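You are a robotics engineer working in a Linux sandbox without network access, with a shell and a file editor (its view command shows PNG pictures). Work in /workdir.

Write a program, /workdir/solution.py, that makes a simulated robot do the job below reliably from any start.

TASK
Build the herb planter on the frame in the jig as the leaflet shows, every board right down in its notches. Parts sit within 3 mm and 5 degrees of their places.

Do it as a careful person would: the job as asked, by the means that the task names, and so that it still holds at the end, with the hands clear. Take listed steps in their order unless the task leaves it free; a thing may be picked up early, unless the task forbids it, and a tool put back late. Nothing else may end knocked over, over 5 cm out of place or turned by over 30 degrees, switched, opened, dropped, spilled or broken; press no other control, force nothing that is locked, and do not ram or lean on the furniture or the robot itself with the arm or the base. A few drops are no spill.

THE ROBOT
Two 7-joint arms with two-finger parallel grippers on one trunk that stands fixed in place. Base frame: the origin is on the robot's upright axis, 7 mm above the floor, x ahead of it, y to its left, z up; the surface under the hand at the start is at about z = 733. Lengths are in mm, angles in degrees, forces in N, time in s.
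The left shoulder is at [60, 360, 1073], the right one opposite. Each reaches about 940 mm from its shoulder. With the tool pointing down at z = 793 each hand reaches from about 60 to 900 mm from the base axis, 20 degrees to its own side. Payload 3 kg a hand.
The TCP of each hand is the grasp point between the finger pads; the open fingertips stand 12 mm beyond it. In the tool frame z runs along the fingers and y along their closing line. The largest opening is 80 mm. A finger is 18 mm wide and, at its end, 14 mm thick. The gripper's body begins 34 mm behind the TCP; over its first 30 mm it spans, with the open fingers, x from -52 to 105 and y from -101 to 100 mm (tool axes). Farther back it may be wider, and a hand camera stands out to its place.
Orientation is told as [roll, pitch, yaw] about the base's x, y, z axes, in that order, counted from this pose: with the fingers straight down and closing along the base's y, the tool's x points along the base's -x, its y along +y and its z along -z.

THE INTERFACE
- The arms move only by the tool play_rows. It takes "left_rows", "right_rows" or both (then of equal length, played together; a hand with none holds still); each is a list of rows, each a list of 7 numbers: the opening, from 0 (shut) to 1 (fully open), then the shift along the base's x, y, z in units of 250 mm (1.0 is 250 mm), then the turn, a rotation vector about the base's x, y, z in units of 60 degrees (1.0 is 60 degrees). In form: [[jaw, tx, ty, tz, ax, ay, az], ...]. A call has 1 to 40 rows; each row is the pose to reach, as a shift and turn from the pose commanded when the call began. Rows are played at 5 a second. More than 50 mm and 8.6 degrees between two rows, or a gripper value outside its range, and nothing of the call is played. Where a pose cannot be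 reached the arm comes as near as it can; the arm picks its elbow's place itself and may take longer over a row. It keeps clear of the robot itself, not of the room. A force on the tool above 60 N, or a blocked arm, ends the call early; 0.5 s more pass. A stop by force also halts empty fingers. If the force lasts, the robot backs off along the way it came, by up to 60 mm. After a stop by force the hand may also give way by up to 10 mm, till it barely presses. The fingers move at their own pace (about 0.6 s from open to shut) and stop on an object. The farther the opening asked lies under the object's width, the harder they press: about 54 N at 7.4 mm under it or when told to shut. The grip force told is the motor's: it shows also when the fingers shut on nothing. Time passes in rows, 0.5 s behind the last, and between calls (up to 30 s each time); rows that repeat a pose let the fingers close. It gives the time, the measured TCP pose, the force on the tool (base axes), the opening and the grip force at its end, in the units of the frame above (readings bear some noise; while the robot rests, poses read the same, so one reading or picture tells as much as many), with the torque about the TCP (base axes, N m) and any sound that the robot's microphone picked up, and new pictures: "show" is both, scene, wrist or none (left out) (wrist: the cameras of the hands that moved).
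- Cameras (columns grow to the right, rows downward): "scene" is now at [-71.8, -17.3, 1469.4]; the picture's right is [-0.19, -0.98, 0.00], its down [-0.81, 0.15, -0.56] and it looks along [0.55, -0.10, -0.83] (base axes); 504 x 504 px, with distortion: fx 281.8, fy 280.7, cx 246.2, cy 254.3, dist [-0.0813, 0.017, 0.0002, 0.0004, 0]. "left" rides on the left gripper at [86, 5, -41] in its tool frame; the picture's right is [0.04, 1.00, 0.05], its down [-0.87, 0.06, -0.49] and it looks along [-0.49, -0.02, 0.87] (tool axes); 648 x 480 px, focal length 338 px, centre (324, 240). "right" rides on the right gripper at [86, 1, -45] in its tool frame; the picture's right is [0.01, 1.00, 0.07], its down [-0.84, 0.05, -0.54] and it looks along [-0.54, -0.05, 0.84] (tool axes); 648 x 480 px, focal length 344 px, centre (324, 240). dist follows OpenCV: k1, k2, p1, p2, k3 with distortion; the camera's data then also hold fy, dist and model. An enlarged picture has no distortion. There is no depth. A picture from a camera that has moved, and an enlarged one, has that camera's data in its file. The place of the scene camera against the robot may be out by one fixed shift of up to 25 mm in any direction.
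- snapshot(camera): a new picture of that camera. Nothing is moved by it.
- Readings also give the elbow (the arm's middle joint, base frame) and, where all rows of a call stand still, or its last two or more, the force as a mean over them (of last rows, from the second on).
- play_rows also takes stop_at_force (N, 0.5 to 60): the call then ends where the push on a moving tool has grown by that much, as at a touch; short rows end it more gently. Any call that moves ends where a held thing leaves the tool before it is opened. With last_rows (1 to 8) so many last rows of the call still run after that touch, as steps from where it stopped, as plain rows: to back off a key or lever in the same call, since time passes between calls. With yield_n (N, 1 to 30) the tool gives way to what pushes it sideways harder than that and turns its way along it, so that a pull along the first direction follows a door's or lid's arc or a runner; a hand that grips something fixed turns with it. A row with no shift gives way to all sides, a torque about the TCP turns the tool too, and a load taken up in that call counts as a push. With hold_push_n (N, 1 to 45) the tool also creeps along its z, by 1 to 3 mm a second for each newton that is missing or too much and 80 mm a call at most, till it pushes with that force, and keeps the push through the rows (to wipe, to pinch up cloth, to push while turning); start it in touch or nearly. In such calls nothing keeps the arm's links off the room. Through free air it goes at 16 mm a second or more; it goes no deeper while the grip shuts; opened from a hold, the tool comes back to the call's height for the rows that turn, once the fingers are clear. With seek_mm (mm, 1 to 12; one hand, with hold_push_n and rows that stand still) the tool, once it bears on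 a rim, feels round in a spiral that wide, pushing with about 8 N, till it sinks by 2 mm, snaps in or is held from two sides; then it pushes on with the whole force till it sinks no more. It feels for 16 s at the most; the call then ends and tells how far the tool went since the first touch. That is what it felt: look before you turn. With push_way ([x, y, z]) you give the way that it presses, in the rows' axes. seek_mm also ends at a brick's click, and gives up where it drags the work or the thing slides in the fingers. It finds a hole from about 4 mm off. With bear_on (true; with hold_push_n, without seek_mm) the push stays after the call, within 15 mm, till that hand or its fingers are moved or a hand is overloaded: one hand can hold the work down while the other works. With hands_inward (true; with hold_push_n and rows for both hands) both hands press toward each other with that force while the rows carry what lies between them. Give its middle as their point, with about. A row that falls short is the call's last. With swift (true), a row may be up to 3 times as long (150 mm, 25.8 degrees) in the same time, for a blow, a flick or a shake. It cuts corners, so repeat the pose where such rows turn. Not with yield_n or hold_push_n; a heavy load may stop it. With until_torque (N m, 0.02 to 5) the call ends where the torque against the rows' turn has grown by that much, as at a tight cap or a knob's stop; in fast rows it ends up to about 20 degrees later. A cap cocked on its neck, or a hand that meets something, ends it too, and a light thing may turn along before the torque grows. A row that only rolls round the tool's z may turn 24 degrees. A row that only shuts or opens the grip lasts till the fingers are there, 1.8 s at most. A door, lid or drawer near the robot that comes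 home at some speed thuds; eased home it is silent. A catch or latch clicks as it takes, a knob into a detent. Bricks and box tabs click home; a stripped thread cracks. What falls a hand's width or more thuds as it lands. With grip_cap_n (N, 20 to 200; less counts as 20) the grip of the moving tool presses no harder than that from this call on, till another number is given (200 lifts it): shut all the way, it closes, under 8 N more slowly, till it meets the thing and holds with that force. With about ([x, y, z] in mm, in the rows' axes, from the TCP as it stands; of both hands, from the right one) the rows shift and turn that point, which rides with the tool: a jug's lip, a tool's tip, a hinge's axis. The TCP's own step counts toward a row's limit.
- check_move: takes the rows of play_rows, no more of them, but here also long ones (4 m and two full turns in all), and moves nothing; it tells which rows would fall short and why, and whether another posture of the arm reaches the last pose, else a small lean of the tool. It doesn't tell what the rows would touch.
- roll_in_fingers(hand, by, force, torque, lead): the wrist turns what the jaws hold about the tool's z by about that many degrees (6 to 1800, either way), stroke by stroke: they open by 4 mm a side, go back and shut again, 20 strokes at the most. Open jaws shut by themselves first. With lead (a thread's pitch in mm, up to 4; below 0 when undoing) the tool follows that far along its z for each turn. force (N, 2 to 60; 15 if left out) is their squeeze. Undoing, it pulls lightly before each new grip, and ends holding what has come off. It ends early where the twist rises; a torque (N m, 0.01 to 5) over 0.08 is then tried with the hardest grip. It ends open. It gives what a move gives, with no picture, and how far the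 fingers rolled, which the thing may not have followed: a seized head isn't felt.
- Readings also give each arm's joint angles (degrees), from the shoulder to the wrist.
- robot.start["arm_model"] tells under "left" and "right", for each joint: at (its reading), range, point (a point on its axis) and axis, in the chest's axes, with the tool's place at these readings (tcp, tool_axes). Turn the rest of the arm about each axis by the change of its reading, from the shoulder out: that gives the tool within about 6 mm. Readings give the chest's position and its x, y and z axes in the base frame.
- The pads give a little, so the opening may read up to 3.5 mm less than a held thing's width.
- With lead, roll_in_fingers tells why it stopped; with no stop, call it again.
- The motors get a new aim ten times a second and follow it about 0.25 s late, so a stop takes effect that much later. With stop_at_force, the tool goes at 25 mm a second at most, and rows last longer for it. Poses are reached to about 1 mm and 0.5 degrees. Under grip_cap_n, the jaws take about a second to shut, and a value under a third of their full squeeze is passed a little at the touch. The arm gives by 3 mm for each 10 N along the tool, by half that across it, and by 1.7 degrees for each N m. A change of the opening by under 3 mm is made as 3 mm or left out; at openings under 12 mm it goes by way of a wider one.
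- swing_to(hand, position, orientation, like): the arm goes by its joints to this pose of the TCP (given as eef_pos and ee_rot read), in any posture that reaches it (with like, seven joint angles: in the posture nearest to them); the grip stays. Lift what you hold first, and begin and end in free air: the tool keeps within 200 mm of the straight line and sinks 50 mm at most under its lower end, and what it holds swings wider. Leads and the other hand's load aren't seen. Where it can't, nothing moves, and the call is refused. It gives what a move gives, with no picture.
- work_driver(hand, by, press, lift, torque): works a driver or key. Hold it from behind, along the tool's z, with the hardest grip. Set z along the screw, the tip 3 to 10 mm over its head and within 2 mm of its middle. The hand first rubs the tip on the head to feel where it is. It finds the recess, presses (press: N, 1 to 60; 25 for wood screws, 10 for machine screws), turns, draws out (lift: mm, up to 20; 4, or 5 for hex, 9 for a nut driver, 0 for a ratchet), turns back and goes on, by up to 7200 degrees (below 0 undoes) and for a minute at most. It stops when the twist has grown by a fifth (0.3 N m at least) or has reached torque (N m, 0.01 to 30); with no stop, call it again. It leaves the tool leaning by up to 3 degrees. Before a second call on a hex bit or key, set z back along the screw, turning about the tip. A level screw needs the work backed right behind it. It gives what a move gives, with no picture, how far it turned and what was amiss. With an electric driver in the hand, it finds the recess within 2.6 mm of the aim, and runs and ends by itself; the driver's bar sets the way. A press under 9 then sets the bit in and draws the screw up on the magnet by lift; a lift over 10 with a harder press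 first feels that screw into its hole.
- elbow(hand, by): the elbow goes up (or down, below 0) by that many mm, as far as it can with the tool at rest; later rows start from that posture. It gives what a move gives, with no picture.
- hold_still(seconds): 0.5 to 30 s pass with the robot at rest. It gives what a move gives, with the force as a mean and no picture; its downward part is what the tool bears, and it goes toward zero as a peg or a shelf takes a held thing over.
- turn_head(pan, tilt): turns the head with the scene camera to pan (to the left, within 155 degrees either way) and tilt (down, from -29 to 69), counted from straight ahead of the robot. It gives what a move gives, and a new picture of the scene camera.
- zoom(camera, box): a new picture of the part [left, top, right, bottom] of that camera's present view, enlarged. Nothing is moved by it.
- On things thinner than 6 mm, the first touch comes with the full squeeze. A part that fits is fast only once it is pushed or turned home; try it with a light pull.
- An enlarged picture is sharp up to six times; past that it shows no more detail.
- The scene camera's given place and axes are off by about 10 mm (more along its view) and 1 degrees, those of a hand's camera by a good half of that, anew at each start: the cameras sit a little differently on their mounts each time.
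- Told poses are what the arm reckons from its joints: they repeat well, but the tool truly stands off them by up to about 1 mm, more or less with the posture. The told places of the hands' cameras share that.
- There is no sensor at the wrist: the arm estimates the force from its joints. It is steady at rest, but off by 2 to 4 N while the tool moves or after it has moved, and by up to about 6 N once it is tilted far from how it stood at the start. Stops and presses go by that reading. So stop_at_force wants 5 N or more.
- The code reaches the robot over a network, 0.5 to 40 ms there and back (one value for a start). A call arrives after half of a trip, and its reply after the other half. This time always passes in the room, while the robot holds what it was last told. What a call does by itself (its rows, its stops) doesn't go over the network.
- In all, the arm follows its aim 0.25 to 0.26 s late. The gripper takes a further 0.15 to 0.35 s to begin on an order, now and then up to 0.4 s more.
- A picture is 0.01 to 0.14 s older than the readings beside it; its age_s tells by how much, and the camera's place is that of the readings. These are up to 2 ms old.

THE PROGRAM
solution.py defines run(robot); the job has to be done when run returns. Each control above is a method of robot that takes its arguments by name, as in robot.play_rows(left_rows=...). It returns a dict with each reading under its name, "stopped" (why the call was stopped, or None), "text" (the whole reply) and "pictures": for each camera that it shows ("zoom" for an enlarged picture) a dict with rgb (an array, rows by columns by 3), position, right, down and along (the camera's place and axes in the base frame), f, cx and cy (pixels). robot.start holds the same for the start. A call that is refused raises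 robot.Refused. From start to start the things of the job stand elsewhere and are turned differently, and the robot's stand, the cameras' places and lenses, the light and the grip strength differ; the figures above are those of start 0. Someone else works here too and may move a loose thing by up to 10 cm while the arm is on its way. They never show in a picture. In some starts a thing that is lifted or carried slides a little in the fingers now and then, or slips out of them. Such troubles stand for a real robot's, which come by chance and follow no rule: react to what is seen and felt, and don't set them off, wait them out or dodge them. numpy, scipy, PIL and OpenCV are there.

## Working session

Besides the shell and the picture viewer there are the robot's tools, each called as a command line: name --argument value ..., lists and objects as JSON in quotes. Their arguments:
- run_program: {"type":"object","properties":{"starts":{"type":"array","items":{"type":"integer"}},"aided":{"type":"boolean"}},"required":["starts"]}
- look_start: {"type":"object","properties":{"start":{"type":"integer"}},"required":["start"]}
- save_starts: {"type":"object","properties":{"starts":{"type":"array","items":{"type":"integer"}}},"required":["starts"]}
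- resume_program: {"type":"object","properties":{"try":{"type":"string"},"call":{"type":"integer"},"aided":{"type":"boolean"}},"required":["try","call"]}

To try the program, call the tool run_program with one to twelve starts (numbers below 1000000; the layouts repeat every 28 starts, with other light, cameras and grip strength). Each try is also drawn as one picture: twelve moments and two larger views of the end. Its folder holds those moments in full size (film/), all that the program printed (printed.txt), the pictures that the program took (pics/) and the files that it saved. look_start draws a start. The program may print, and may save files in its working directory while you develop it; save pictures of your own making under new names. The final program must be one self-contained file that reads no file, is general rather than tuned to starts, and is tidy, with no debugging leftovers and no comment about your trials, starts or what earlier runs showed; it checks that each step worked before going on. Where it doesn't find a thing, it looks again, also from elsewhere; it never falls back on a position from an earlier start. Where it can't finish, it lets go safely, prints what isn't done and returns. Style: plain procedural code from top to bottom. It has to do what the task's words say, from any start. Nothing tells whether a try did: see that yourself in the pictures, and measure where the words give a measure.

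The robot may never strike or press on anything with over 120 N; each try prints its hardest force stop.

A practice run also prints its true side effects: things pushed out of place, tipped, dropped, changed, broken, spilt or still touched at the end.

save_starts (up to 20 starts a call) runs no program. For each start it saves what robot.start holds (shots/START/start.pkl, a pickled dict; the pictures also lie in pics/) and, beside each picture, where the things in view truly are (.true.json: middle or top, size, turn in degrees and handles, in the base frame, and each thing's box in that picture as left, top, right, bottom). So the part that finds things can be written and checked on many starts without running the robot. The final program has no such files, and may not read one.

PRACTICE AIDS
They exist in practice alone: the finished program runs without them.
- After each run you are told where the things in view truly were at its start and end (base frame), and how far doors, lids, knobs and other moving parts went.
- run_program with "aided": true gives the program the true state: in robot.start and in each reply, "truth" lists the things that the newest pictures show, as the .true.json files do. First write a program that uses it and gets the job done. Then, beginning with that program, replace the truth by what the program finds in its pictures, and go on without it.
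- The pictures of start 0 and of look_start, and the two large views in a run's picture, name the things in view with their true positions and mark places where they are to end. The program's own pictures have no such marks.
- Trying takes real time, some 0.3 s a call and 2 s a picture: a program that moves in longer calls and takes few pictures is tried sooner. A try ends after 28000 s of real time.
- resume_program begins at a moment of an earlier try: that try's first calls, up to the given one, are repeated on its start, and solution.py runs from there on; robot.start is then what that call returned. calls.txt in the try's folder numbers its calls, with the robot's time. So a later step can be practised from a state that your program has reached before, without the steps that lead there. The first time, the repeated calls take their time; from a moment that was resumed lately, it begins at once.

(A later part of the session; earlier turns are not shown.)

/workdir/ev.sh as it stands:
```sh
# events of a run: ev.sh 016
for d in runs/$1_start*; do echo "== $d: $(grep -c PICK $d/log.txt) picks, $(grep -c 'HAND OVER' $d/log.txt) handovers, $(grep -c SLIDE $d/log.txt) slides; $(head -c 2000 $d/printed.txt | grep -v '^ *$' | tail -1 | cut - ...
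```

run_program --starts '[10,11,12,13,14,15,16,17,18,19,28,29]' --aided true

```text
start 10: the program ran to its end; ended at 477 s after 330 calls; force stops 0; side effects: none; picture: runs/017_start10/film.png
truly, at the start (base frame, mm): floor slat middle [819.0, -122.0, 740.0], turned -67.0 degrees; floor slat middle [773.0, -262.0, 740.0], turned 40.0 degrees; floor slat middle [903.0, -216.0, 740.0], turned -34.0 degrees; long notched board middle [491.0, 364.0, 752.0], turned -172.0 degrees; long notched board middle [397.0, -163.0, 752.0], turned 172.0 degrees; short notched board middle [613.0, -136.0, 752.0], turned 4.0 degrees; short notched board middle [662.0, 227.0, 752.0], turned 179.0 degrees; long notched board middle [636.0, 324.0, 752.0], turned -3.0 degrees; long notched board middle [623.0, 276.0, 752.0], turned -178.0 degrees; short notched board middle [628.0, -233.0, 739.0], turned -176.0 degrees; short notched board middle [591.0, -291.0, 752.0], turned -4.0 degrees; long notched board middle [664.0, 456.0, 752.0], turned 26.0 degrees; long notched board middle [542.0, 506.0, 739.0], turned 9.0 degrees; short notched board middle [438.0, 169.0, 752.0], turned -100.0 degrees; short notched board middle [812.0, -400.0, 739.0], turned -162.0 degrees; dowelled strip middle [667.0, -186.0, 749.0], turned -177.0 degrees
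truly, at the end (base frame, mm): floor slat middle [669.0, 51.0, 761.0], turned -175.0 degrees; floor slat middle [662.0, 108.0, 761.0], turned 5.0 degrees; floor slat middle [419.0, -414.0, 740.0], turned -175.0 degrees; long notched board middle [549.0, 277.0, 790.0], turned -175.0 degrees; long notched board middle [653.0, -10.0, 765.0], turned 176.0 degrees; short notched board middle [613.0, -136.0, 752.0], turned 4.0 degrees; short notched board middle [662.0, 227.0, 752.0], turned 179.0 degrees; long notched board middle [636.0, 324.0, 752.0], turned -3.0 degrees; long notched board middle [623.0, 276.0, 752.0], turned -178.0 degrees; short notched board middle [628.0, -233.0, 739.0], turned -176.0 degrees; short notched board middle [619.0, -165.0, 752.0], turned 7.0 degrees; long notched board middle [664.0, 456.0, 752.0], turned 26.0 degrees; long notched board middle [542.0, 506.0, 739.0], turned 9.0 degrees; short notched board middle [438.0, 169.0, 752.0], turned -100.0 degrees; short notched board middle [812.0, -400.0, 739.0], turned -162.0 degrees; dowelled strip middle [667.0, -187.0, 749.0], turned -176.0 degrees

start 11: the program ran to its end; ended at 378 s after 270 calls; force stops 0; side effects: pl long5 was dropped, not set down; picture: runs/017_start11/film.png
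truly, at the start (base frame, mm): floor slat middle [813.0, -452.0, 749.0], turned -8.0 degrees; floor slat middle [758.0, -515.0, 749.0], turned -9.0 degrees; floor slat middle [701.0, -682.0, 749.0], turned 112.0 degrees; long notched board middle [743.0, -78.0, 761.0], turned -10.0 degrees; long notched board middle [558.0, -61.0, 761.0], turned -106.0 degrees; short notched board middle [599.0, -390.0, 761.0], turned -22.0 degrees; short notched board middle [590.0, -426.0, 761.0], turned -26.0 degrees; long notched board middle [798.0, 44.0, 761.0], turned -6.0 degrees; long notched board middle [746.0, 95.0, 761.0], turned 3.0 degrees; short notched board middle [602.0, -497.0, 761.0], turned -2.0 degrees; short notched board middle [592.0, -546.0, 761.0], turned 12.0 degrees; long notched board middle [753.0, 176.0, 761.0], turned -16.0 degrees; long notched board middle [897.0, 270.0, 748.0], turned 160.0 degrees; short notched board middle [400.0, -528.0, 748.0], turned 164.0 degrees; short notched board middle [525.0, -753.0, 748.0], turned 23.0 degrees; dowelled strip middle [754.0, 8.0, 758.0], turned 168.0 degrees
truly, at the end (base frame, mm): floor slat middle [710.0, -165.0, 769.0], turned -13.0 degrees; floor slat middle [698.0, -221.0, 769.0], turned -13.0 degrees; floor slat middle [685.0, -277.0, 769.0], turned 167.0 degrees; long notched board middle [749.0, -234.0, 770.0], turned 77.0 degrees; long notched board middle [647.0, -209.0, 770.0], turned -103.0 degrees; short notched board middle [677.0, -310.0, 789.0], turned -13.0 degrees; short notched board middle [719.0, -133.0, 789.0], turned -13.0 degrees; long notched board middle [798.0, 44.0, 761.0], turned -6.0 degrees; long notched board middle [746.0, 95.0, 761.0], turned 3.0 degrees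; short notched board middle [602.0, -498.0, 761.0], turned -2.0 degrees; short notched board middle [626.0, -355.0, 753.0], turned -13.0 degrees; long notched board middle [556.0, 313.0, 761.0], turned -50.0 degrees; long notched board middle [897.0, 270.0, 748.0], turned 160.0 degrees; short notched board middle [400.0, -528.0, 748.0], turned 164.0 degrees; short notched board middle [525.0, -753.0, 748.0], turned 23.0 degrees; dowelled strip middle [754.0, 8.0, 758.0], turned 168.0 degrees

start 12: the program ran to its end; ended at 335 s after 214 calls; force stops 0; side effects: pl peg2 was dropped, not set down; picture: runs/017_start12/film.png
truly, at the start (base frame, mm): floor slat middle [793.0, -304.0, 754.0], turned -65.0 degrees; floor slat middle [740.0, -503.0, 754.0], turned -117.0 degrees; floor slat middle [533.0, -619.0, 754.0], turned -132.0 degrees; long notched board middle [697.0, 73.0, 753.0], turned 162.0 degrees; long notched board middle [690.0, 148.0, 765.0], turned -3.0 degrees; short notched board middle [589.0, -247.0, 753.0], turned 174.0 degrees; short notched board middle [669.0, -315.0, 765.0], turned -12.0 degrees; long notched board middle [730.0, 182.0, 765.0], turned -6.0 degrees; long notched board middle [711.0, 236.0, 765.0], turned -10.0 degrees; short notched board middle [728.0, 298.0, 765.0], turned -10.0 degrees; short notched board middle [656.0, -405.0, 765.0], turned -2.0 degrees; long notched board middle [638.0, -344.0, 765.0], turned -13.0 degrees; long notched board middle [776.0, 406.0, 753.0], turned -3.0 degrees; short notched board middle [540.0, -445.0, 753.0], turned 179.0 degrees; short notched board middle [576.0, -495.0, 765.0], turned 7.0 degrees; dowelled strip middle [473.0, -30.0, 763.0],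 turned 68.0 degrees
truly, at the end (base frame, mm): floor slat middle [680.0, -36.0, 774.0], turned 173.0 degrees; floor slat middle [673.0, -469.0, 754.0], turned -88.0 degrees; floor slat middle [533.0, -619.0, 754.0], turned -132.0 degrees; long notched board middle [697.0, 73.0, 753.0], turned 162.0 degrees; long notched board middle [690.0, 148.0, 765.0], turned -3.0 degrees; short notched board middle [590.0, -248.0, 753.0], turned 174.0 degrees; short notched board middle [669.0, -315.0, 765.0], turned -12.0 degrees; long notched board middle [730.0, 182.0, 765.0], turned -6.0 degrees; long notched board middle [710.0, 233.0, 765.0], turned -12.0 degrees; short notched board middle [731.0, 289.0, 753.0], turned -6.0 degrees; short notched board middle [656.0, -404.0, 765.0], turned -2.0 degrees; long notched board middle [638.0, -344.0, 765.0], turned -13.0 degrees; long notched board middle [776.0, 406.0, 753.0], turned -3.0 degrees; short notched board middle [540.0, -445.0, 753.0], turned 179.0 degrees; short notched board middle [574.0, -500.0, 765.0], turned 0.0 degrees; dowelled strip middle [480.0, -20.0, 763.0], turned 74.0 degrees

start 13: the program ran to its end; ended at 185 s after 120 calls; force stops 0; side effects: pl floor2 was dropped, not set down; picture: runs/017_start13/film.png
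truly, at the start (base frame, mm): floor slat middle [929.0, -416.0, 741.0], turned 39.0 degrees; floor slat middle [821.0, -285.0, 741.0], turned -168.0 degrees; floor slat middle [807.0, -378.0, 741.0], turned -102.0 degrees; long notched board middle [619.0, 89.0, 752.0], turned 21.0 degrees; long notched board middle [680.0, 161.0, 752.0], turned -3.0 degrees; short notched board middle [617.0, -258.0, 752.0], turned -4.0 degrees; short notched board middle [567.0, -310.0, 752.0], turned 17.0 degrees; long notched board middle [708.0, 203.0, 740.0], turned 175.0 degrees; long notched board middle [742.0, 261.0, 740.0], turned -1.0 degrees; short notched board middle [637.0, -344.0, 752.0], turned 8.0 degrees; short notched board middle [445.0, -211.0, 752.0], turned -77.0 degrees; long notched board middle [618.0, -408.0, 752.0], turned 171.0 degrees; long notched board middle [717.0, 421.0, 740.0], turned -5.0 degrees; short notched board middle [501.0, -454.0, 740.0], turned 180.0 degrees; short notched board middle [589.0, -571.0, 740.0], turned 45.0 degrees; dowelled strip middle [438.0, 56.0, 749.0], turned -75.0 degrees
truly, at the end (base frame, mm): floor slat middle [929.0, -416.0, 741.0], turned 39.0 degrees; floor slat middle [708.0, -223.0, 741.0], turned 178.0 degrees; floor slat middle [807.0, -378.0, 741.0], turned -102.0 degrees; long notched board middle [619.0, 89.0, 752.0], turned 21.0 degrees; long notched board middle [680.0, 161.0, 752.0], turned -3.0 degrees; short notched board middle [617.0, -258.0, 752.0], turned -5.0 degrees; short notched board middle [567.0, -310.0, 752.0], turned 17.0 degrees; long notched board middle [708.0, 203.0, 740.0], turned 175.0 degrees; long notched board middle [742.0, 261.0, 740.0], turned -1.0 degrees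; short notched board middle [637.0, -344.0, 752.0], turned 8.0 degrees; short notched board middle [445.0, -211.0, 752.0], turned -77.0 degrees; long notched board middle [758.0, -39.0, 767.0], turned 173.0 degrees; long notched board middle [717.0, 421.0, 740.0], turned -5.0 degrees; short notched board middle [501.0, -454.0, 740.0], turned 180.0 degrees; short notched board middle [589.0, -571.0, 740.0], turned 45.0 degrees; dowelled strip middle [438.0, 56.0, 749.0], turned -75.0 degrees

start 14: the program ran to its end; ended at 581 s after 388 calls; force stops 0; side effects: pl peg1 was dropped, not set down; picture: runs/017_start14/film.png
truly, at the start (base frame, mm): floor slat middle [914.0, -444.0, 742.0], turned 139.0 degrees; floor slat middle [795.0, -500.0, 742.0], turned -17.0 degrees; floor slat middle [758.0, -404.0, 742.0], turned -81.0 degrees; long notched board middle [503.0, -82.0, 753.0], turned 5.0 degrees; long notched board middle [611.0, -458.0, 753.0], turned 6.0 degrees; short notched board middle [626.0, -9.0, 753.0], turned 171.0 degrees; short notched board middle [620.0, 56.0, 753.0], turned 10.0 degrees; long notched board middle [418.0, -519.0, 753.0], turned 126.0 degrees; long notched board middle [655.0, 102.0, 753.0], turned 0.0 degrees; short notched board middle [609.0, -498.0, 753.0], turned 0.0 degrees; short notched board middle [603.0, -541.0, 753.0], turned -5.0 degrees; long notched board middle [675.0, 156.0, 753.0], turned 3.0 degrees; long notched board middle [585.0, 244.0, 741.0], turned -21.0 degrees; short notched board middle [489.0, -254.0, 753.0], turned 73.0 degrees; short notched board middle [576.0, -756.0, 741.0], turned 101.0 degrees; dowelled strip middle [670.0, -609.0, 751.0], turned -3.0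 degrees
truly, at the end (base frame, mm): floor slat middle [408.0, -164.0, 742.0], turned 180.0 degrees; floor slat middle [658.0, -223.0, 762.0], turned 1.0 degrees; floor slat middle [657.0, -165.0, 762.0], turned 180.0 degrees; long notched board middle [503.0, -82.0, 753.0], turned 5.0 degrees; long notched board middle [612.0, -459.0, 753.0], turned 6.0 degrees; short notched board middle [626.0, -9.0, 753.0], turned 171.0 degrees; short notched board middle [620.0, 56.0, 753.0], turned 10.0 degrees; long notched board middle [531.0, -359.0, 779.0], turned 129.0 degrees; long notched board middle [619.0, 86.0, 741.0], turned 12.0 degrees; short notched board middle [609.0, -498.0, 753.0], turned 0.0 degrees; short notched board middle [603.0, -541.0, 753.0], turned -5.0 degrees; long notched board middle [672.0, 171.0, 753.0], turned 6.0 degrees; long notched board middle [585.0, 244.0, 741.0], turned -21.0 degrees; short notched board middle [491.0, -251.0, 753.0], turned 72.0 degrees; short notched board middle [576.0, -756.0, 741.0], turned 101.0 degrees; dowelled strip middle [668.0, -230.0, 786.0], turned -35.0 degrees

start 15: the program ran to its end; ended at 369 s after 246 calls; force stops 0; side effects: pl peg1 was dropped, not set down; picture: runs/017_start15/film.png
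truly, at the start (base frame, mm): floor slat middle [846.0, -458.0, 757.0], turned -78.0 degrees; floor slat middle [692.0, -562.0, 757.0], turned 159.0 degrees; floor slat middle [808.0, -604.0, 757.0], turned -77.0 degrees; long notched board middle [753.0, 77.0, 769.0], turned -2.0 degrees; long notched board middle [654.0, -394.0, 769.0], turned -2.0 degrees; short notched board middle [706.0, 169.0, 769.0], turned 177.0 degrees; short notched board middle [657.0, -345.0, 769.0], turned -3.0 degrees; long notched board middle [645.0, -292.0, 769.0], turned 168.0 degrees; long notched board middle [666.0, 214.0, 769.0], turned -7.0 degrees; short notched board middle [440.0, -52.0, 769.0], turned 146.0 degrees; short notched board middle [700.0, -431.0, 769.0], turned -1.0 degrees; long notched board middle [696.0, 267.0, 769.0], turned -8.0 degrees; long notched board middle [731.0, 409.0, 769.0], turned -60.0 degrees; short notched board middle [699.0, 129.0, 769.0], turned 180.0 degrees; short notched board middle [581.0, -663.0, 755.0], turned -14.0 degrees; dowelled strip middle [573.0, -477.0, 766.0], turned 1.0 degrees
truly, at the end (base frame, mm): floor slat middle [693.0, -59.0, 779.0], turned 179.0 degrees; floor slat middle [692.0, -124.0, 779.0], turned 179.0 degrees; floor slat middle [808.0, -604.0, 757.0], turned -77.0 degrees; long notched board middle [753.0, 77.0, 769.0], turned -2.0 degrees; long notched board middle [654.0, -394.0, 769.0], turned -2.0 degrees; short notched board middle [685.0, 172.0, 769.0], turned 177.0 degrees; short notched board middle [656.0, -351.0, 769.0], turned -8.0 degrees; long notched board middle [646.0, -287.0, 769.0], turned 171.0 degrees; long notched board middle [666.0, 214.0, 769.0], turned -7.0 degrees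; short notched board middle [440.0, -52.0, 769.0], turned 146.0 degrees; short notched board middle [700.0, -337.0, 769.0], turned -5.0 degrees; long notched board middle [696.0, 267.0, 769.0], turned -8.0 degrees; long notched board middle [731.0, 409.0, 769.0], turned -60.0 degrees; short notched board middle [699.0, 129.0, 769.0], turned 180.0 degrees; short notched board middle [581.0, -663.0, 755.0], turned -14.0 degrees; dowelled strip middle [695.0, -178.0, 778.0], turned 12.0 degrees

start 16: the program ran to its end; ended at 367 s after 243 calls; force stops 0; side effects: pl long4 was dropped, not set down; picture: runs/017_start16/film.png
truly, at the start (base frame, mm): floor slat middle [782.0, -356.0, 741.0], turned -41.0 degrees; floor slat middle [819.0, -454.0, 741.0], turned -20.0 degrees; floor slat middle [621.0, -632.0, 741.0], turned -86.0 degrees; long notched board middle [553.0, -514.0, 753.0], turned 177.0 degrees; long notched board middle [621.0, -7.0, 753.0], turned 1.0 degrees; short notched board middle [571.0, -372.0, 753.0], turned -4.0 degrees; short notched board middle [621.0, 23.0, 753.0], turned -179.0 degrees; long notched board middle [367.0, -275.0, 753.0], turned -16.0 degrees; long notched board middle [675.0, 142.0, 753.0], turned -4.0 degrees; short notched board middle [531.0, -462.0, 740.0], turned -180.0 degrees; short notched board middle [367.0, -166.0, 753.0], turned -42.0 degrees; long notched board middle [746.0, 189.0, 753.0], turned -3.0 degrees; long notched board middle [648.0, 280.0, 740.0], turned -178.0 degrees; short notched board middle [596.0, -562.0, 753.0], turned 4.0 degrees; short notched board middle [378.0, -526.0, 740.0], turned 93.0 degrees; dowelled strip middle [570.0, -407.0, 750.0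], turned -5.0 degrees
truly, at the end (base frame, mm): floor slat middle [636.0, -127.0, 762.0], turned -2.0 degrees; floor slat middle [633.0, -187.0, 762.0], turned -2.0 degrees; floor slat middle [630.0, -247.0, 762.0], turned 177.0 degrees; long notched board middle [578.0, -184.0, 762.0], turned -93.0 degrees; long notched board middle [622.0, -426.0, 740.0], turned -8.0 degrees; short notched board middle [571.0, -372.0, 753.0], turned -4.0 degrees; short notched board middle [621.0, 23.0, 753.0], turned -179.0 degrees; long notched board middle [688.0, -189.0, 762.0], turned 87.0 degrees; long notched board middle [676.0, 163.0, 740.0], turned -3.0 degrees; short notched board middle [529.0, -466.0, 740.0], turned 177.0 degrees; short notched board middle [389.0, 56.0, 753.0], turned -48.0 degrees; long notched board middle [746.0, 189.0, 753.0], turned -3.0 degrees; long notched board middle [648.0, 280.0, 740.0], turned -178.0 degrees; short notched board middle [596.0, -562.0, 753.0], turned 4.0 degrees; short notched board middle [378.0, -526.0, 740.0], turned 93.0 degrees; dowelled strip middle [572.0, -393.0, 750.0], turned -8.0 degrees

start 17: the program ran to its end; ended at 253 s after 166 calls; force stops 0; side effects: pl long1 is still touched; picture: runs/017_start17/film.png
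truly, at the start (base frame, mm): floor slat middle [842.0, -361.0, 741.0], turned -143.0 degrees; floor slat middle [940.0, -424.0, 741.0], turned -172.0 degrees; floor slat middle [834.0, -449.0, 741.0], turned 157.0 degrees; long notched board middle [708.0, 7.0, 740.0], turned 177.0 degrees; long notched board middle [419.0, 11.0, 752.0], turned -74.0 degrees; short notched board middle [680.0, -301.0, 752.0], turned 0.0 degrees; short notched board middle [627.0, 188.0, 752.0], turned -13.0 degrees; long notched board middle [400.0, -245.0, 752.0], turned -121.0 degrees; long notched board middle [599.0, -344.0, 752.0], turned -23.0 degrees; short notched board middle [561.0, -414.0, 752.0], turned -12.0 degrees; short notched board middle [609.0, -479.0, 752.0], turned -3.0 degrees; long notched board middle [766.0, 258.0, 740.0], turned -8.0 degrees; long notched board middle [777.0, 360.0, 740.0], turned 19.0 degrees; short notched board middle [493.0, -540.0, 740.0], turned 149.0 degrees; short notched board middle [722.0, -661.0, 740.0], turned 124.0 degrees; dowelled strip middle [715.0, 81.0, 750.0], turned 174.0 degrees
truly, at the end (base frame, mm): floor slat middle [689.0, -89.0, 761.0], turned 176.0 degrees; floor slat middle [681.0, -201.0, 761.0], turned -4.0 degrees; floor slat middle [684.0, -144.0, 761.0], turned 176.0 degrees; long notched board middle [708.0, 7.0, 785.0], turned 177.0 degrees; long notched board middle [419.0, 11.0, 752.0], turned -74.0 degrees; short notched board middle [680.0, -301.0, 752.0], turned 0.0 degrees; short notched board middle [627.0, 188.0, 752.0], turned -13.0 degrees; long notched board middle [400.0, -245.0, 752.0], turned -121.0 degrees; long notched board middle [736.0, -149.0, 761.0], turned 86.0 degrees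; short notched board middle [561.0, -414.0, 752.0], turned -12.0 degrees; short notched board middle [609.0, -479.0, 752.0], turned -3.0 degrees; long notched board middle [766.0, 258.0, 740.0], turned -8.0 degrees; long notched board middle [777.0, 360.0, 740.0], turned 19.0 degrees; short notched board middle [493.0, -540.0, 740.0], turned 149.0 degrees; dowelled strip middle [715.0, 81.0, 750.0], turned 174.0 degrees; dowelled strip middle [797.0, 117.0, 750.0], turned -9.0 degrees

start 18: the program ran to its end; ended at 235 s after 150 calls; force stops 0; side effects: pl long1 is still touched; picture: runs/017_start18/film.png
truly, at the start (base frame, mm): floor slat middle [804.0, -287.0, 753.0], turned 85.0 degrees; floor slat middle [939.0, -378.0, 753.0], turned 14.0 degrees; floor slat middle [773.0, -483.0, 753.0], turned 134.0 degrees; long notched board middle [753.0, 68.0, 752.0], turned 3.0 degrees; long notched board middle [611.0, 127.0, 752.0], turned -174.0 degrees; short notched board middle [674.0, -285.0, 764.0], turned -13.0 degrees; short notched board middle [621.0, -339.0, 764.0], turned 0.0 degrees; long notched board middle [630.0, -375.0, 764.0], turned -4.0 degrees; long notched board middle [693.0, 220.0, 764.0], turned 5.0 degrees; short notched board middle [632.0, 177.0, 764.0], turned 1.0 degrees; short notched board middle [400.0, -81.0, 764.0], turned -77.0 degrees; long notched board middle [625.0, 271.0, 764.0], turned 1.0 degrees; long notched board middle [781.0, 391.0, 752.0], turned -166.0 degrees; short notched board middle [635.0, -485.0, 764.0], turned -2.0 degrees; short notched board middle [664.0, -583.0, 752.0], turned 120.0 degrees; dowelled strip middle [664.0, -428.0, 761.0], turned 7.0 degrees
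truly, at the end (base frame, mm): floor slat middle [664.0, -36.0, 772.0], turned 4.0 degrees; floor slat middle [672.0, -150.0, 772.0], turned -177.0 degrees; floor slat middle [668.0, -93.0, 772.0], turned -176.0 degrees; long notched board middle [753.0, 67.0, 797.0], turned 3.0 degrees; long notched board middle [611.0, 127.0, 752.0], turned -174.0 degrees; short notched board middle [674.0, -285.0, 764.0], turned -13.0 degrees; short notched board middle [621.0, -339.0, 764.0], turned 0.0 degrees; long notched board middle [630.0, -375.0, 764.0], turned -4.0 degrees; long notched board middle [693.0, 220.0, 764.0], turned 5.0 degrees; short notched board middle [632.0, 177.0, 764.0], turned 1.0 degrees; short notched board middle [400.0, -81.0, 764.0], turned -77.0 degrees; long notched board middle [625.0, 271.0, 764.0], turned 1.0 degrees; short notched board middle [635.0, -485.0, 764.0], turned -2.0 degrees; short notched board middle [664.0, -583.0, 752.0], turned 120.0 degrees; dowelled strip middle [664.0, -428.0, 761.0], turned 7.0 degrees; dowelled strip middle [509.0, -202.0, 761.0], turned -95.0 degrees

start 19: the program ran to its end; ended at 271 s after 180 calls; force stops 0; side effects: pl long5 was dropped, not set down; picture: runs/017_start19/film.png
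truly, at the start (base frame, mm): floor slat middle [802.0, -350.0, 740.0], turned 20.0 degrees; floor slat middle [839.0, -437.0, 740.0], turned 39.0 degrees; floor slat middle [781.0, -614.0, 740.0], turned -6.0 degrees; long notched board middle [789.0, 28.0, 739.0], turned 172.0 degrees; long notched board middle [745.0, 108.0, 739.0], turned 177.0 degrees; short notched board middle [730.0, 156.0, 751.0], turned 176.0 degrees; short notched board middle [605.0, -489.0, 751.0], turned 4.0 degrees; long notched board middle [612.0, -250.0, 751.0], turned 172.0 degrees; long notched board middle [802.0, 194.0, 739.0], turned 172.0 degrees; short notched board middle [430.0, -138.0, 751.0], turned -10.0 degrees; short notched board middle [488.0, -398.0, 751.0], turned -10.0 degrees; long notched board middle [624.0, -315.0, 751.0], turned -18.0 degrees; long notched board middle [703.0, 417.0, 739.0], turned 98.0 degrees; short notched board middle [507.0, 64.0, 751.0], turned -85.0 degrees; short notched board middle [622.0, -606.0, 739.0], turned -78.0 degrees; dowelled strip middle [750.0, 267.0, 749.0], turned 4.0 degrees
truly, at the end (base frame, mm): floor slat middle [702.0, -56.0, 760.0], turned -8.0 degrees; floor slat middle [693.0, -113.0, 760.0], turned -9.0 degrees; floor slat middle [781.0, -614.0, 740.0], turned -6.0 degrees; long notched board middle [789.0, 28.0, 739.0], turned 172.0 degrees; long notched board middle [745.0, 108.0, 739.0], turned 177.0 degrees; short notched board middle [718.0, 158.0, 759.0], turned -162.0 degrees; short notched board middle [605.0, -489.0, 751.0], turned 4.0 degrees; long notched board middle [612.0, -250.0, 751.0], turned 172.0 degrees; long notched board middle [802.0, 195.0, 739.0], turned 172.0 degrees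; short notched board middle [430.0, -138.0, 751.0], turned -10.0 degrees; short notched board middle [488.0, -398.0, 751.0], turned -10.0 degrees; long notched board middle [638.0, -293.0, 751.0], turned -19.0 degrees; long notched board middle [703.0, 417.0, 739.0], turned 98.0 degrees; short notched board middle [507.0, 64.0, 751.0], turned -85.0 degrees; short notched board middle [622.0, -606.0, 739.0], turned -78.0 degrees; dowelled strip middle [750.0, 267.0, 749.0], turned 4.0 degrees

start 28: the program ran to its end; ended at 523 s after 340 calls; force stops 0; side effects: pl short2 was dropped, not set down; picture: runs/017_start28/film.png
truly, at the start (base frame, mm): floor slat middle [844.0, -562.0, 741.0], turned -6.0 degrees; floor slat middle [803.0, -471.0, 741.0], turned -100.0 degrees; floor slat middle [589.0, -722.0, 741.0], turned -35.0 degrees; long notched board middle [516.0, -618.0, 754.0], turned 177.0 degrees; long notched board middle [658.0, 30.0, 754.0], turned -12.0 degrees; short notched board middle [639.0, -377.0, 740.0], turned -8.0 degrees; short notched board middle [600.0, -431.0, 754.0], turned -13.0 degrees; long notched board middle [668.0, 70.0, 754.0], turned -7.0 degrees; long notched board middle [622.0, 119.0, 754.0], turned -6.0 degrees; short notched board middle [442.0, -440.0, 740.0], turned 75.0 degrees; short notched board middle [565.0, -496.0, 754.0], turned -3.0 degrees; long notched board middle [660.0, -15.0, 754.0], turned -5.0 degrees; long notched board middle [603.0, 267.0, 754.0], turned -167.0 degrees; short notched board middle [633.0, -576.0, 754.0], turned -10.0 degrees; short notched board middle [346.0, -146.0, 754.0], turned 74.0 degrees; dowelled strip middle [717.0, 173.0, 751.0],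 turned 163.0 degrees
truly, at the end (base frame, mm): floor slat middle [844.0, -562.0, 741.0], turned -6.0 degrees; floor slat middle [651.0, -144.0, 763.0], turned 174.0 degrees; long notched board middle [516.0, -618.0, 754.0], turned 177.0 degrees; long notched board middle [658.0, 30.0, 754.0], turned -12.0 degrees; short notched board middle [639.0, -377.0, 740.0], turned -8.0 degrees; short notched board middle [652.0, -215.0, 769.0], turned -25.0 degrees; long notched board middle [664.0, 70.0, 754.0], turned -7.0 degrees; long notched board middle [622.0, 119.0, 754.0], turned -6.0 degrees; short notched board middle [442.0, -440.0, 740.0], turned 75.0 degrees; short notched board middle [565.0, -496.0, 754.0], turned -3.0 degrees; long notched board middle [660.0, -15.0, 754.0], turned -5.0 degrees; long notched board middle [603.0, 267.0, 754.0], turned -167.0 degrees; short notched board middle [633.0, -576.0, 754.0], turned -10.0 degrees; short notched board middle [346.0, -146.0, 754.0], turned 74.0 degrees; dowelled strip middle [716.0, 173.0, 751.0], turned 163.0 degrees; dowelled strip middle [664.0, -56.0, 751.0], turned 174.0 degrees

start 29: the program ran to its end; ended at 601 s after 411 calls; force stops 0; side effects: pl short1 was dropped, not set down; picture: runs/017_start29/film.png
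truly, at the start (base frame, mm): floor slat middle [799.0, -443.0, 739.0], turned -6.0 degrees; floor slat middle [799.0, -589.0, 739.0], turned -146.0 degrees; floor slat middle [582.0, -743.0, 739.0], turned -50.0 degrees; long notched board middle [589.0, -32.0, 752.0], turned 6.0 degrees; long notched board middle [596.0, -578.0, 752.0], turned -171.0 degrees; short notched board middle [573.0, 129.0, 752.0], turned 177.0 degrees; short notched board middle [629.0, -413.0, 752.0], turned 9.0 degrees; long notched board middle [653.0, 173.0, 752.0], turned 178.0 degrees; long notched board middle [629.0, -361.0, 752.0], turned 177.0 degrees; short notched board middle [620.0, -462.0, 752.0], turned 7.0 degrees; short notched board middle [538.0, -520.0, 738.0], turned 1.0 degrees; long notched board middle [400.0, -398.0, 752.0], turned -107.0 degrees; long notched board middle [388.0, -170.0, 752.0], turned -166.0 degrees; short notched board middle [656.0, 13.0, 752.0], turned -170.0 degrees; short notched board middle [648.0, 88.0, 752.0], turned 174.0 degrees; dowelled strip middle [591.0, -625.0, 749.0], turned -169.0 degrees
truly, at the end (base frame, mm): floor slat middle [663.0, -129.0, 762.0], turned 0.0 degrees; floor slat middle [663.0, -194.0, 762.0], turned 180.0 degrees; floor slat middle [663.0, -259.0, 762.0], turned 0.0 degrees; long notched board middle [604.0, -194.0, 762.0], turned 90.0 degrees; long notched board middle [603.0, -580.0, 752.0], turned -166.0 degrees; short notched board middle [567.0, 120.0, 752.0], turned -171.0 degrees; short notched board middle [664.0, -92.0, 784.0], turned 0.0 degrees; long notched board middle [653.0, 173.0, 752.0], turned 178.0 degrees; long notched board middle [722.0, -194.0, 762.0], turned -90.0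 degrees; short notched board middle [620.0, -462.0, 752.0], turned 7.0 degrees; short notched board middle [538.0, -520.0, 738.0], turned 1.0 degrees; long notched board middle [605.0, -193.0, 805.0], turned -90.0 degrees; long notched board middle [723.0, -194.0, 805.0], turned -90.0 degrees; short notched board middle [664.0, -296.0, 784.0], turned 180.0 degrees; short notched board middle [648.0, 88.0, 752.0], turned 174.0 degrees; dowelled strip middle [591.0, -625.0, 749.0], turned -169.0 degrees
```

```bash
cd /workdir && bash ev.sh 017 220 | grep -v "SOUND\|out of reach"; tail -12 runs/017_start17/log.txt | cut -c1-200
```

```text
== runs/017_start10: 20 picks, 0 handovers, 0 slides; The planter is built.
 46 67.8 SWING [-20.2, 12.6, 10.4, 124.7, 2.9, 6.9, -186.8]
 47 71.4 loose [3, 6, 6, 2, 2] [0.7 0.71 0.72]
 265 388.4 TEST DROP short [ 600.21 -248.62 832.58]
 276 405.5 TEST DROP long [534.84 294.39 838.61]
 286 421.1 TEST DROP long [688.11 48.04 886.27]
 330 477.1 loose [1, 4, 6, 2, 2] [0.58 0.72 0.74]
 330 477.1 END 2
== runs/017_start11: 11 picks, 0 handovers, 1 slides; The planter is built.
 52 70.0 loose [3, 6, 6, 2, 2] [0.75 0.76 0.76]
 201 282.5 TEST DROP cap [479.89 35.53 822.55]
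 210 295.8 TEST DROP short [ 605.04 -504.54 872.02]
 219 310.6 DETOUR [15.9, 58.0, -1.5, 62.6, 0.8, 79.4, -1.3] [ 696.84 -221.37 962.36] [array([684.46, 81.57, 44.14]), array([849.85, 103.7 , 59.62])]
 220 314.0 TEST DROP long [ 593.77 287.92 1037.46]
 223 321.3 SHORT [-53.14 131.67 23.14] [-1.59 -3.9 -6.91] [34.4, 65.9, 7.7, 24.4, -2.8, 105.0, 4.9] [849.85 103.7 59.62] 
 224 322.0 SHORT [ -1.1 1.9 -24.4] [-0. -0. 0.1] [34.2, 63.7, 7.6, 27.1, -2.5, 104.6, 5.0] [726.36 106.75 48.77] 
 224 322.0 SWING [34.2, 63.7, 7.6, 27.1, -2.5, 104.6, 5.0]
 270 377.6 loose [0, 4, 3, 2, 2] [0.78 0.79 0.79]
 270 377.6 END 7
== runs/017_start12: 5 picks, 0 handovers, 1 slides; The planter is built.
 49 69.3 SWING [-21.9, 13.2, 11.5, 124.1, 4.5, 7.3, -189.3]
 50 73.0 loose [3, 6, 6, 2, 2] [0.7 0.7 0.71]
 58 101.7 SETBACK things are not where they were
 101 157.3 loose [3, 6, 6, 2, 2] [0.72 0.73 0.75]
 144 235.4 TEST DROP slat [ 689.67 -457.6 832.76]
 154 252.1 TEST DROP short [727.98 299.81 838.36]
 162 265.9 DETOUR [51.7, 54.6, 10.6, 72.0, -7.0, 74.2, 8.3] [672.69 -93.41 906.2 ] [array([663.18, 76.04, 2.56]), array([748.92, 101.57, 49.16])]
 163 267.4 TEST DROP strip [ 414.07 -238.19 1012.5 ]
 165 270.1 SWING [38.9, 8.7, 10.8, 110.8, -3.2, 74.7, -4.8]
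 167 276.5 SHORT [-12.89 28.81 8.6 ] [-0.76 -0.86 1.07] [27.3, 70.2, 31.7, 30.9, -33.4, 101.7, -36.3] [748.92 101.57 2.56] 
 168 277.6 SHORT [ -1.5 1.3 -70.1] [-0.17 -0.22 -0.06] [29.2, 69.5, 30.1, 26.1, -32.1, 105.8, -37.8] [734.85 109.42 1.75] 
 168 277.6 SWING [29.2, 69.5, 30.1, 26.1, -32.1, 105.8, -37.8]
 214 334.8 loose [2, 6, 6, 2, 2] [0.62 0.66 0.7 ]
 214 334.8 END 1
== runs/017_start13: 3 picks, 0 handovers, 0 slides; The planter is built.
 46 63.3 SWING [-25.6, 13.8, 14.5, 123.9, 0.1, 6.8, -186.1]
 47 66.8 loose [3, 6, 6, 2, 2] [0.75 0.76 0.77]
 56 95.9 TEST DROP cap [727.35 -73.66 811.52]
 66 114.2 TEST DROP slat [ 723.41 -282.69 813.38]
 75 129.4 TEST DROP long [ 667.7 -112.97 864.2 ]
 120 185.5 loose [3, 5, 6, 2, 1] [0.81 0.81 0.81]
 120 185.5 END 0
== runs/017_start14: 19 picks, 0 handovers, 1 slides; The planter is built.
 51 72.5 loose [3, 6, 6, 2, 2] [0.76 0.82 0.82]
 59 104.5 SETBACK things are not where they were
 103 160.1 loose [3, 6, 6, 2, 2] [0.76 0.79 0.8 ]
 314 476.2 TEST DROP long [ 475.97 -454.93 839.78]
 325 495.1 DETOUR [10.7, 43.2, 13.9, 93.2, -2.1, 63.2, 24.1] [ 657.1 -222.57 903.94] [array([601.88, 65.95, 60.7 ]), array([802.66, 96.6 , 63.09])]
 326 496.5 TEST DROP long [654.53 102.57 963.22]
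 328 499.1 SWING [2.1, 4.1, 14.8, 116.3, -2.0, 72.0, -4.6]
 330 505.2 SHORT [-31.2 90.57 24.16] [-0.11 -2.98 -5. ] [27.5, 69.6, 34.8, 32.1, -21.6, 96.6, 15.3] [802.66 96.6 60.7 ] 
 331 506.2 SHORT [ -0.6 1.4 -61.6] [-0.21 -0.34 0.1 ] [30.5, 68.9, 29.2, 26.6, -16.5, 100.5, 13.9] [733.38 105.23 54.53] 
 331 506.2 SWING [30.5, 68.9, 29.2, 26.6, -16.5, 100.5, 13.9]
 339 522.5 TEST DROP strip [ 675.06 -273.15 887.98]
 388 580.6 loose [1, 5, 6, 1, 2] [0.63 0.69 0.78]
 388 580.6 END 2
== runs/017_start15: 6 picks, 0 handovers, 1 slides; The planter is built.
 52 71.9 loose [3, 6, 6, 2, 2] [0.52 0.55 0.58]
 77 135.6 SETBACK things are not where they were
 125 193.7 loose [3, 6, 6, 2, 2] [0.59 0.65 0.72]
 171 268.3 DETOUR [13.9, 44.4, 2.4, 87.1, 0.8, 58.3, 12.7] [ 690.38 -122.85 917.93] [array([622.61, 61.3 , 56.75]), array([739.16, 91.11, 72.13])]
 172 269.0 TEST DROP short [705.13 168.82 851.45]
 174 271.4 SWING [13.7, 31.2, 2.8, 80.1, 1.0, 78.4, 13.3]
 176 278.0 SHORT [-9.98 21.05 5.27] [ 0.18 -0.47 -1.88] [27.0, 72.2, 32.0, 26.7, -24.9, 92.6, 30.3] [739.16 91.11 72.13] 
 177 278.9 SHORT [ -1.5 1.1 -75. ] [-0.21 -0.06 0.03] [27.5, 71.1, 31.4, 25.3, -24.0, 94.8, 30.0] [734.28 99.13 70.29] 
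 177 278.9 SWING [27.5, 71.1, 31.4, 25.3, -24.0, 94.8, 30.0]
 185 293.6 TEST DROP short [ 697.91 -386.81 853.96]
 195 308.2 TEST DROP strip [ 712.65 -130.47 912.9 ]
 246 368.8 loose [1, 6, 6, 1, 2] [0.72 0.72 0.74]
 246 368.8 END 2
== runs/017_start16: 9 picks, 0 handovers, 1 slides; The planter is built.
 51 73.3 loose [3, 6, 6, 2, 2] [0.74 0.79 0.8 ]
 168 258.6 DETOUR [15.0, 44.7, 4.5, 88.4, 1.9, 66.5, 13.1] [ 631.97 -186.3 933.48] [array([617.71, 69.94, 56.57]), array([766.51, 100.09, 93.05])]
 169 259.5 TEST DROP long [674.7 143.1 880.77]
 171 262.2 SWING [12.9, 21.4, 5.1, 93.7, 0.2, 82.2, 6.8]
 173 268.7 SHORT [-16.47 53.4 12.32] [-0.38 -1.95 -5.75] [32.3, 68.8, 24.2, 27.5, -12.5, 100.9, 45.3] [766.51 100.09 93.05] 
 174 269.4 SHORT [ -1.7 0.8 -62.8] [-0. 0.1 -0. ] [33.4, 70.0, 23.7, 23.2, -12.2, 103.7, 45.1] [732.44 106.85 86.73] 
 174 269.4 SWING [33.4, 70.0, 23.7, 23.2, -12.2, 103.7, 45.1]
 183 285.4 TEST DROP long [ 587.14 -503.53 859.28]
 194 303.1 DETOUR [42.9, 37.6, 17.3, 105.1, -10.4, 48.6, 23.2] [ 631.97 -186.3 933.48] [array([557.93, 52.16, 58.85]), array([744.24, 94.03, 59.36])]
 196 306.1 TEST DROP short [ 387.32 -35.84 1016.05]
 199 311.8 SHORT [-14.07 20.4 7.22] [-0.4 -0.11 -1.63] [41.0, 69.4, 8.7, 25.3, -7.8, 95.1, 13.8] [744.24 94.03 59.3 ] 
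 200 312.5 SHORT [ -1.3 1.3 -67.8] [ 0. 0. -0.] [40.9, 68.2, 8.7, 25.8, -7.7, 95.8, 13.8] [733.36 100.61 57.32] 
 200 312.5 SWING [40.9, 68.2, 8.7, 25.8, -7.7, 95.8, 13.8]
 243 366.6 loose [0, 4, 5, 2, 2] [0.78 0.79 0.79]
 243 366.6 END 5
== runs/017_start17: 7 picks, 0 handovers, 1 slides; CRASH
 52 70.5 loose [3, 6, 6, 2, 2] [0.77 0.77 0.8 ]
TypeError: 'tuple' object is not an iterator
 166 253.4 END 4
== runs/017_start18: 6 picks, 0 handovers, 1 slides; CRASH
 48 66.8 SWING [-20.2, 12.8, 9.8, 124.3, 4.6, 7.2, -189.0]
 49 70.4 loose [3, 6, 6, 2, 2] [0.6 0.64 0.68]
 101 160.3 WOUND right [-78.5, 17.7, 56.7, 152.8, 7.2, 26.4, -122.1] [ 439.24 -447.03 819.09] [341.72 32.48 98.52]
 103 162.2 WOUND right [-67.7, 14.1, 47.9, 152.3, 16.9, 27.6, -129.5] [ 439.24 -447.03 819.09] [341.72 32.48 98.52]
 107 169.1 WOUND right [-66.6, 16.6, 46.3, 152.1, 14.4, 25.6, -128.1] [ 439.24 -447.03 808.2 ] [344.22 31.18 100.17]
 107 169.1 DETOUR [-66.6, 16.6, 46.3, 152.1, 14.4, 25.6, -128.1] [ 436.97 -411.22 833.11] [array([287.61, 11.49, 6. ]), array([339.24, 34.21, 96.62])]
TypeError: 'tuple' object is not an iterator
 150 234.9 END 3
== runs/017_start19: 6 picks, 0 handovers, 0 slides; The planter is built.
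 52 71.7 loose [3, 6, 6, 2, 2] [0.65 0.67 0.69]
 107 167.0 TEST DROP long [ 624.71 -315.46 824.53]
 117 185.4 DETOUR [15.2, 51.3, 1.7, 77.6, 1.0, 60.8, 11.9] [ 692.61 -113.01 902.16] [array([649.4 , 63.18, 56.24]), array([734.58, 90.11, 67.36])]
 118 186.7 TEST DROP short [729.36 156.97 963.94]
 120 189.5 SWING [9.9, 12.7, 2.6, 106.0, -1.8, 67.9, -9.1]
 122 195.6 SHORT [-8.31 15.71 4.14] [-0.02 -0.28 -1.3 ] [28.0, 75.0, 30.4, 23.1, -23.9, 92.9, 25.4] [734.58 90.11 67.36] 
 123 196.5 SHORT [ -1.6 1.2 -85. ] [ 0.07 -0.12 -0.02] [27.8, 71.3, 28.1, 25.5, -21.2, 93.8, 25.6] [735.3 99.27 66.31] 
 123 196.5 SWING [27.8, 71.3, 28.1, 25.5, -21.2, 93.8, 25.6]
 131 212.6 TEST DROP strip [ 680.54 -109.97 894.22]
 180 270.9 loose [1, 6, 5, 1, 2] [0.75 0.75 0.77]
 180 270.9 END 2
== runs/017_start28: 8 picks, 0 handovers, 1 slides; Not done: dev stop; 18 parts are not fitted.
 53 72.7 loose [2, 5, 3, 2, 2] [0.51 0.72 0.72]
 64 111.2 SETBACK things are not where they were
 106 162.5 loose [2, 5, 4, 2, 2] [0.52 0.74 0.74]
 108 176.6 SETBACK things are not where they were
 152 230.7 loose [3, 5, 3, 2, 2] [0.52 0.52 0.74]
 154 244.6 SETBACK things are not where they were
 197 297.5 loose [3, 5, 3, 2, 2] [0.5 0.52 0.72]
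 199 311.4 SETBACK things are not where they were
 239 361.1 loose [1, 5, 4, 2, 2] [0.71 0.73 0.73]
 259 396.1 SETBACK no floor slat was found
 303 449.9 loose [0, 5, 4, 2, 2] [0.72 0.72 0.73]
 303 449.9 SETBACK no floor slat was found
 309 468.1 DETOUR [10.0, 46.4, 7.0, 89.9, -6.3, 54.3, 3.1] [ 645.12 -207.11 893.45] [array([610.84, 56.58, 44.08]), array([761.05, 89.85, 44.66])]
 310 469.4 TEST DROP strip [717.57 173.28 939.67]
 312 472.1 SWING [4.8, 12.9, 8.8, 106.4, -4.2, 68.0, -12.0]
 314 478.8 SHORT [-14.62 44.71 12.55] [-0.22 -0.68 -1.37] [34.0, 74.2, 30.5, 24.8, -24.9, 92.4, 1.4] [761.05 89.85 44.08] 
 321 488.4 DETOUR [7.9, 50.5, 22.1, 81.7, -11.4, 69.9, 24.4] [ 645.12 -207.11 893.45] [array([637.84, 72.06, 56.38]), array([788.97, 97.48, 59.7 ])]
 322 489.5 TEST DROP long [668.97 70.18 921.56]
 324 492.3 SWING [-1.1, 18.9, 25.5, 98.8, -6.7, 79.4, 7.5]
 326 498.7 SHORT [-24.72 74.71 21.35] [-0.38 -2.49 -4.02] [28.3, 70.5, 34.4, 32.0, -22.5, 97.0, 12.2] [788.97 97.48 56.38] 
 327 499.5 SHORT [ -1.2 0.8 -82.1] [-0.06 -0.08 -0. ] [31.1, 72.4, 33.7, 23.5, -22.4, 102.2, 11.1] [734.84 106.56 51.48] 
 327 499.5 SWING [31.1, 72.4, 33.7, 23.5, -22.4, 102.2, 11.1]
 335 514.9 TEST DROP short [ 629.24 -282.48 862.14]
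 340 522.9 END 1
== runs/017_start29: 13 picks, 0 handovers, 2 slides; The planter is built.
 53 72.2 loose [3, 6, 6, 2, 2] [0.63 0.71 0.73]
 61 106.9 SETBACK things are not where they were
 103 159.7 loose [3, 6, 6, 2, 2] [0.68 0.72 0.72]
 111 187.7 SETBACK things are not where they were
 159 244.7 loose [3, 6, 6, 2, 2] [0.67 0.68 0.69]
 337 492.1 TEST DROP long [ 595.25 -578.29 837.91]
 347 509.5 DETOUR [7.3, 28.6, 16.8, 121.1, -7.3, 41.3, 25.5] [ 662.5 -194.15 969.83] [array([488.52, 45.74, 62.35]), array([768.13, 94.42, 74.04])]
 348 510.9 TEST DROP short [574.28 129.58 961.88]
 350 514.0 SWING [0.3, -8.0, 15.4, 131.2, 1.5, 62.8, -9.8]
 352 520.1 SHORT [-19.9 54.45 8.17] [-0.04 -0.86 -4.28] [31.2, 68.8, 32.7, 24.9, -24.8, 97.4, 28.4] [768.13 94.42 74.04] 
 359 531.2 DETOUR [-3.4, 52.0, 12.4, 80.4, -27.8, 64.7, -34.4] [ 662.5 -194.15 969.83] [array([633.63, 65.34, 3.42]), array([813.82, 106.09, 43.24])]
 361 535.4 TEST DROP strip [ 586.26 349.99 1047.07]
 364 542.2 SHORT [-33.6 92.25 14.47] [-2.48 -1.56 -2.21] [33.6, 65.3, 24.8, 27.8, -26.2, 105.8, -2.9] [813.82 106.09 43.24] 
 365 543.5 SHORT [ -1.7 1.7 -23.3] [ 0. 0. -0.1] [34.3, 65.3, 24.2, 25.8, -25.9, 107.5, -3.4] [726.26 107.79 37.51] 
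 365 543.5 SWING [34.3, 65.3, 24.2, 25.8, -25.9, 107.5, -3.4]
 411 601.0 loose [0, 2, 4, 2, 2] [0.7 0.7 0.73]
 411 601.0 END 9
    if advance(seat):
       ~~~~~~~^^^^^^
  File "solution.py", line 1334, in advance
    return bring(plan, seat)
  File "solution.py", line 1297, in bring
    hand = hand_over(hand)
  File "solution.py", line 1201, in hand_over
    tool, station, grasp = next(way_to_hand_over(giver, kind, world.held[giver].pose))
                           ~~~~^^^^^^^^^^^^^^^^^^^^^^^^^^^^^^^^^^^^^^^^^^^^^^^^^^^^^^^
TypeError: 'tuple' object is not an iterator

 166  253.4 END 4
```

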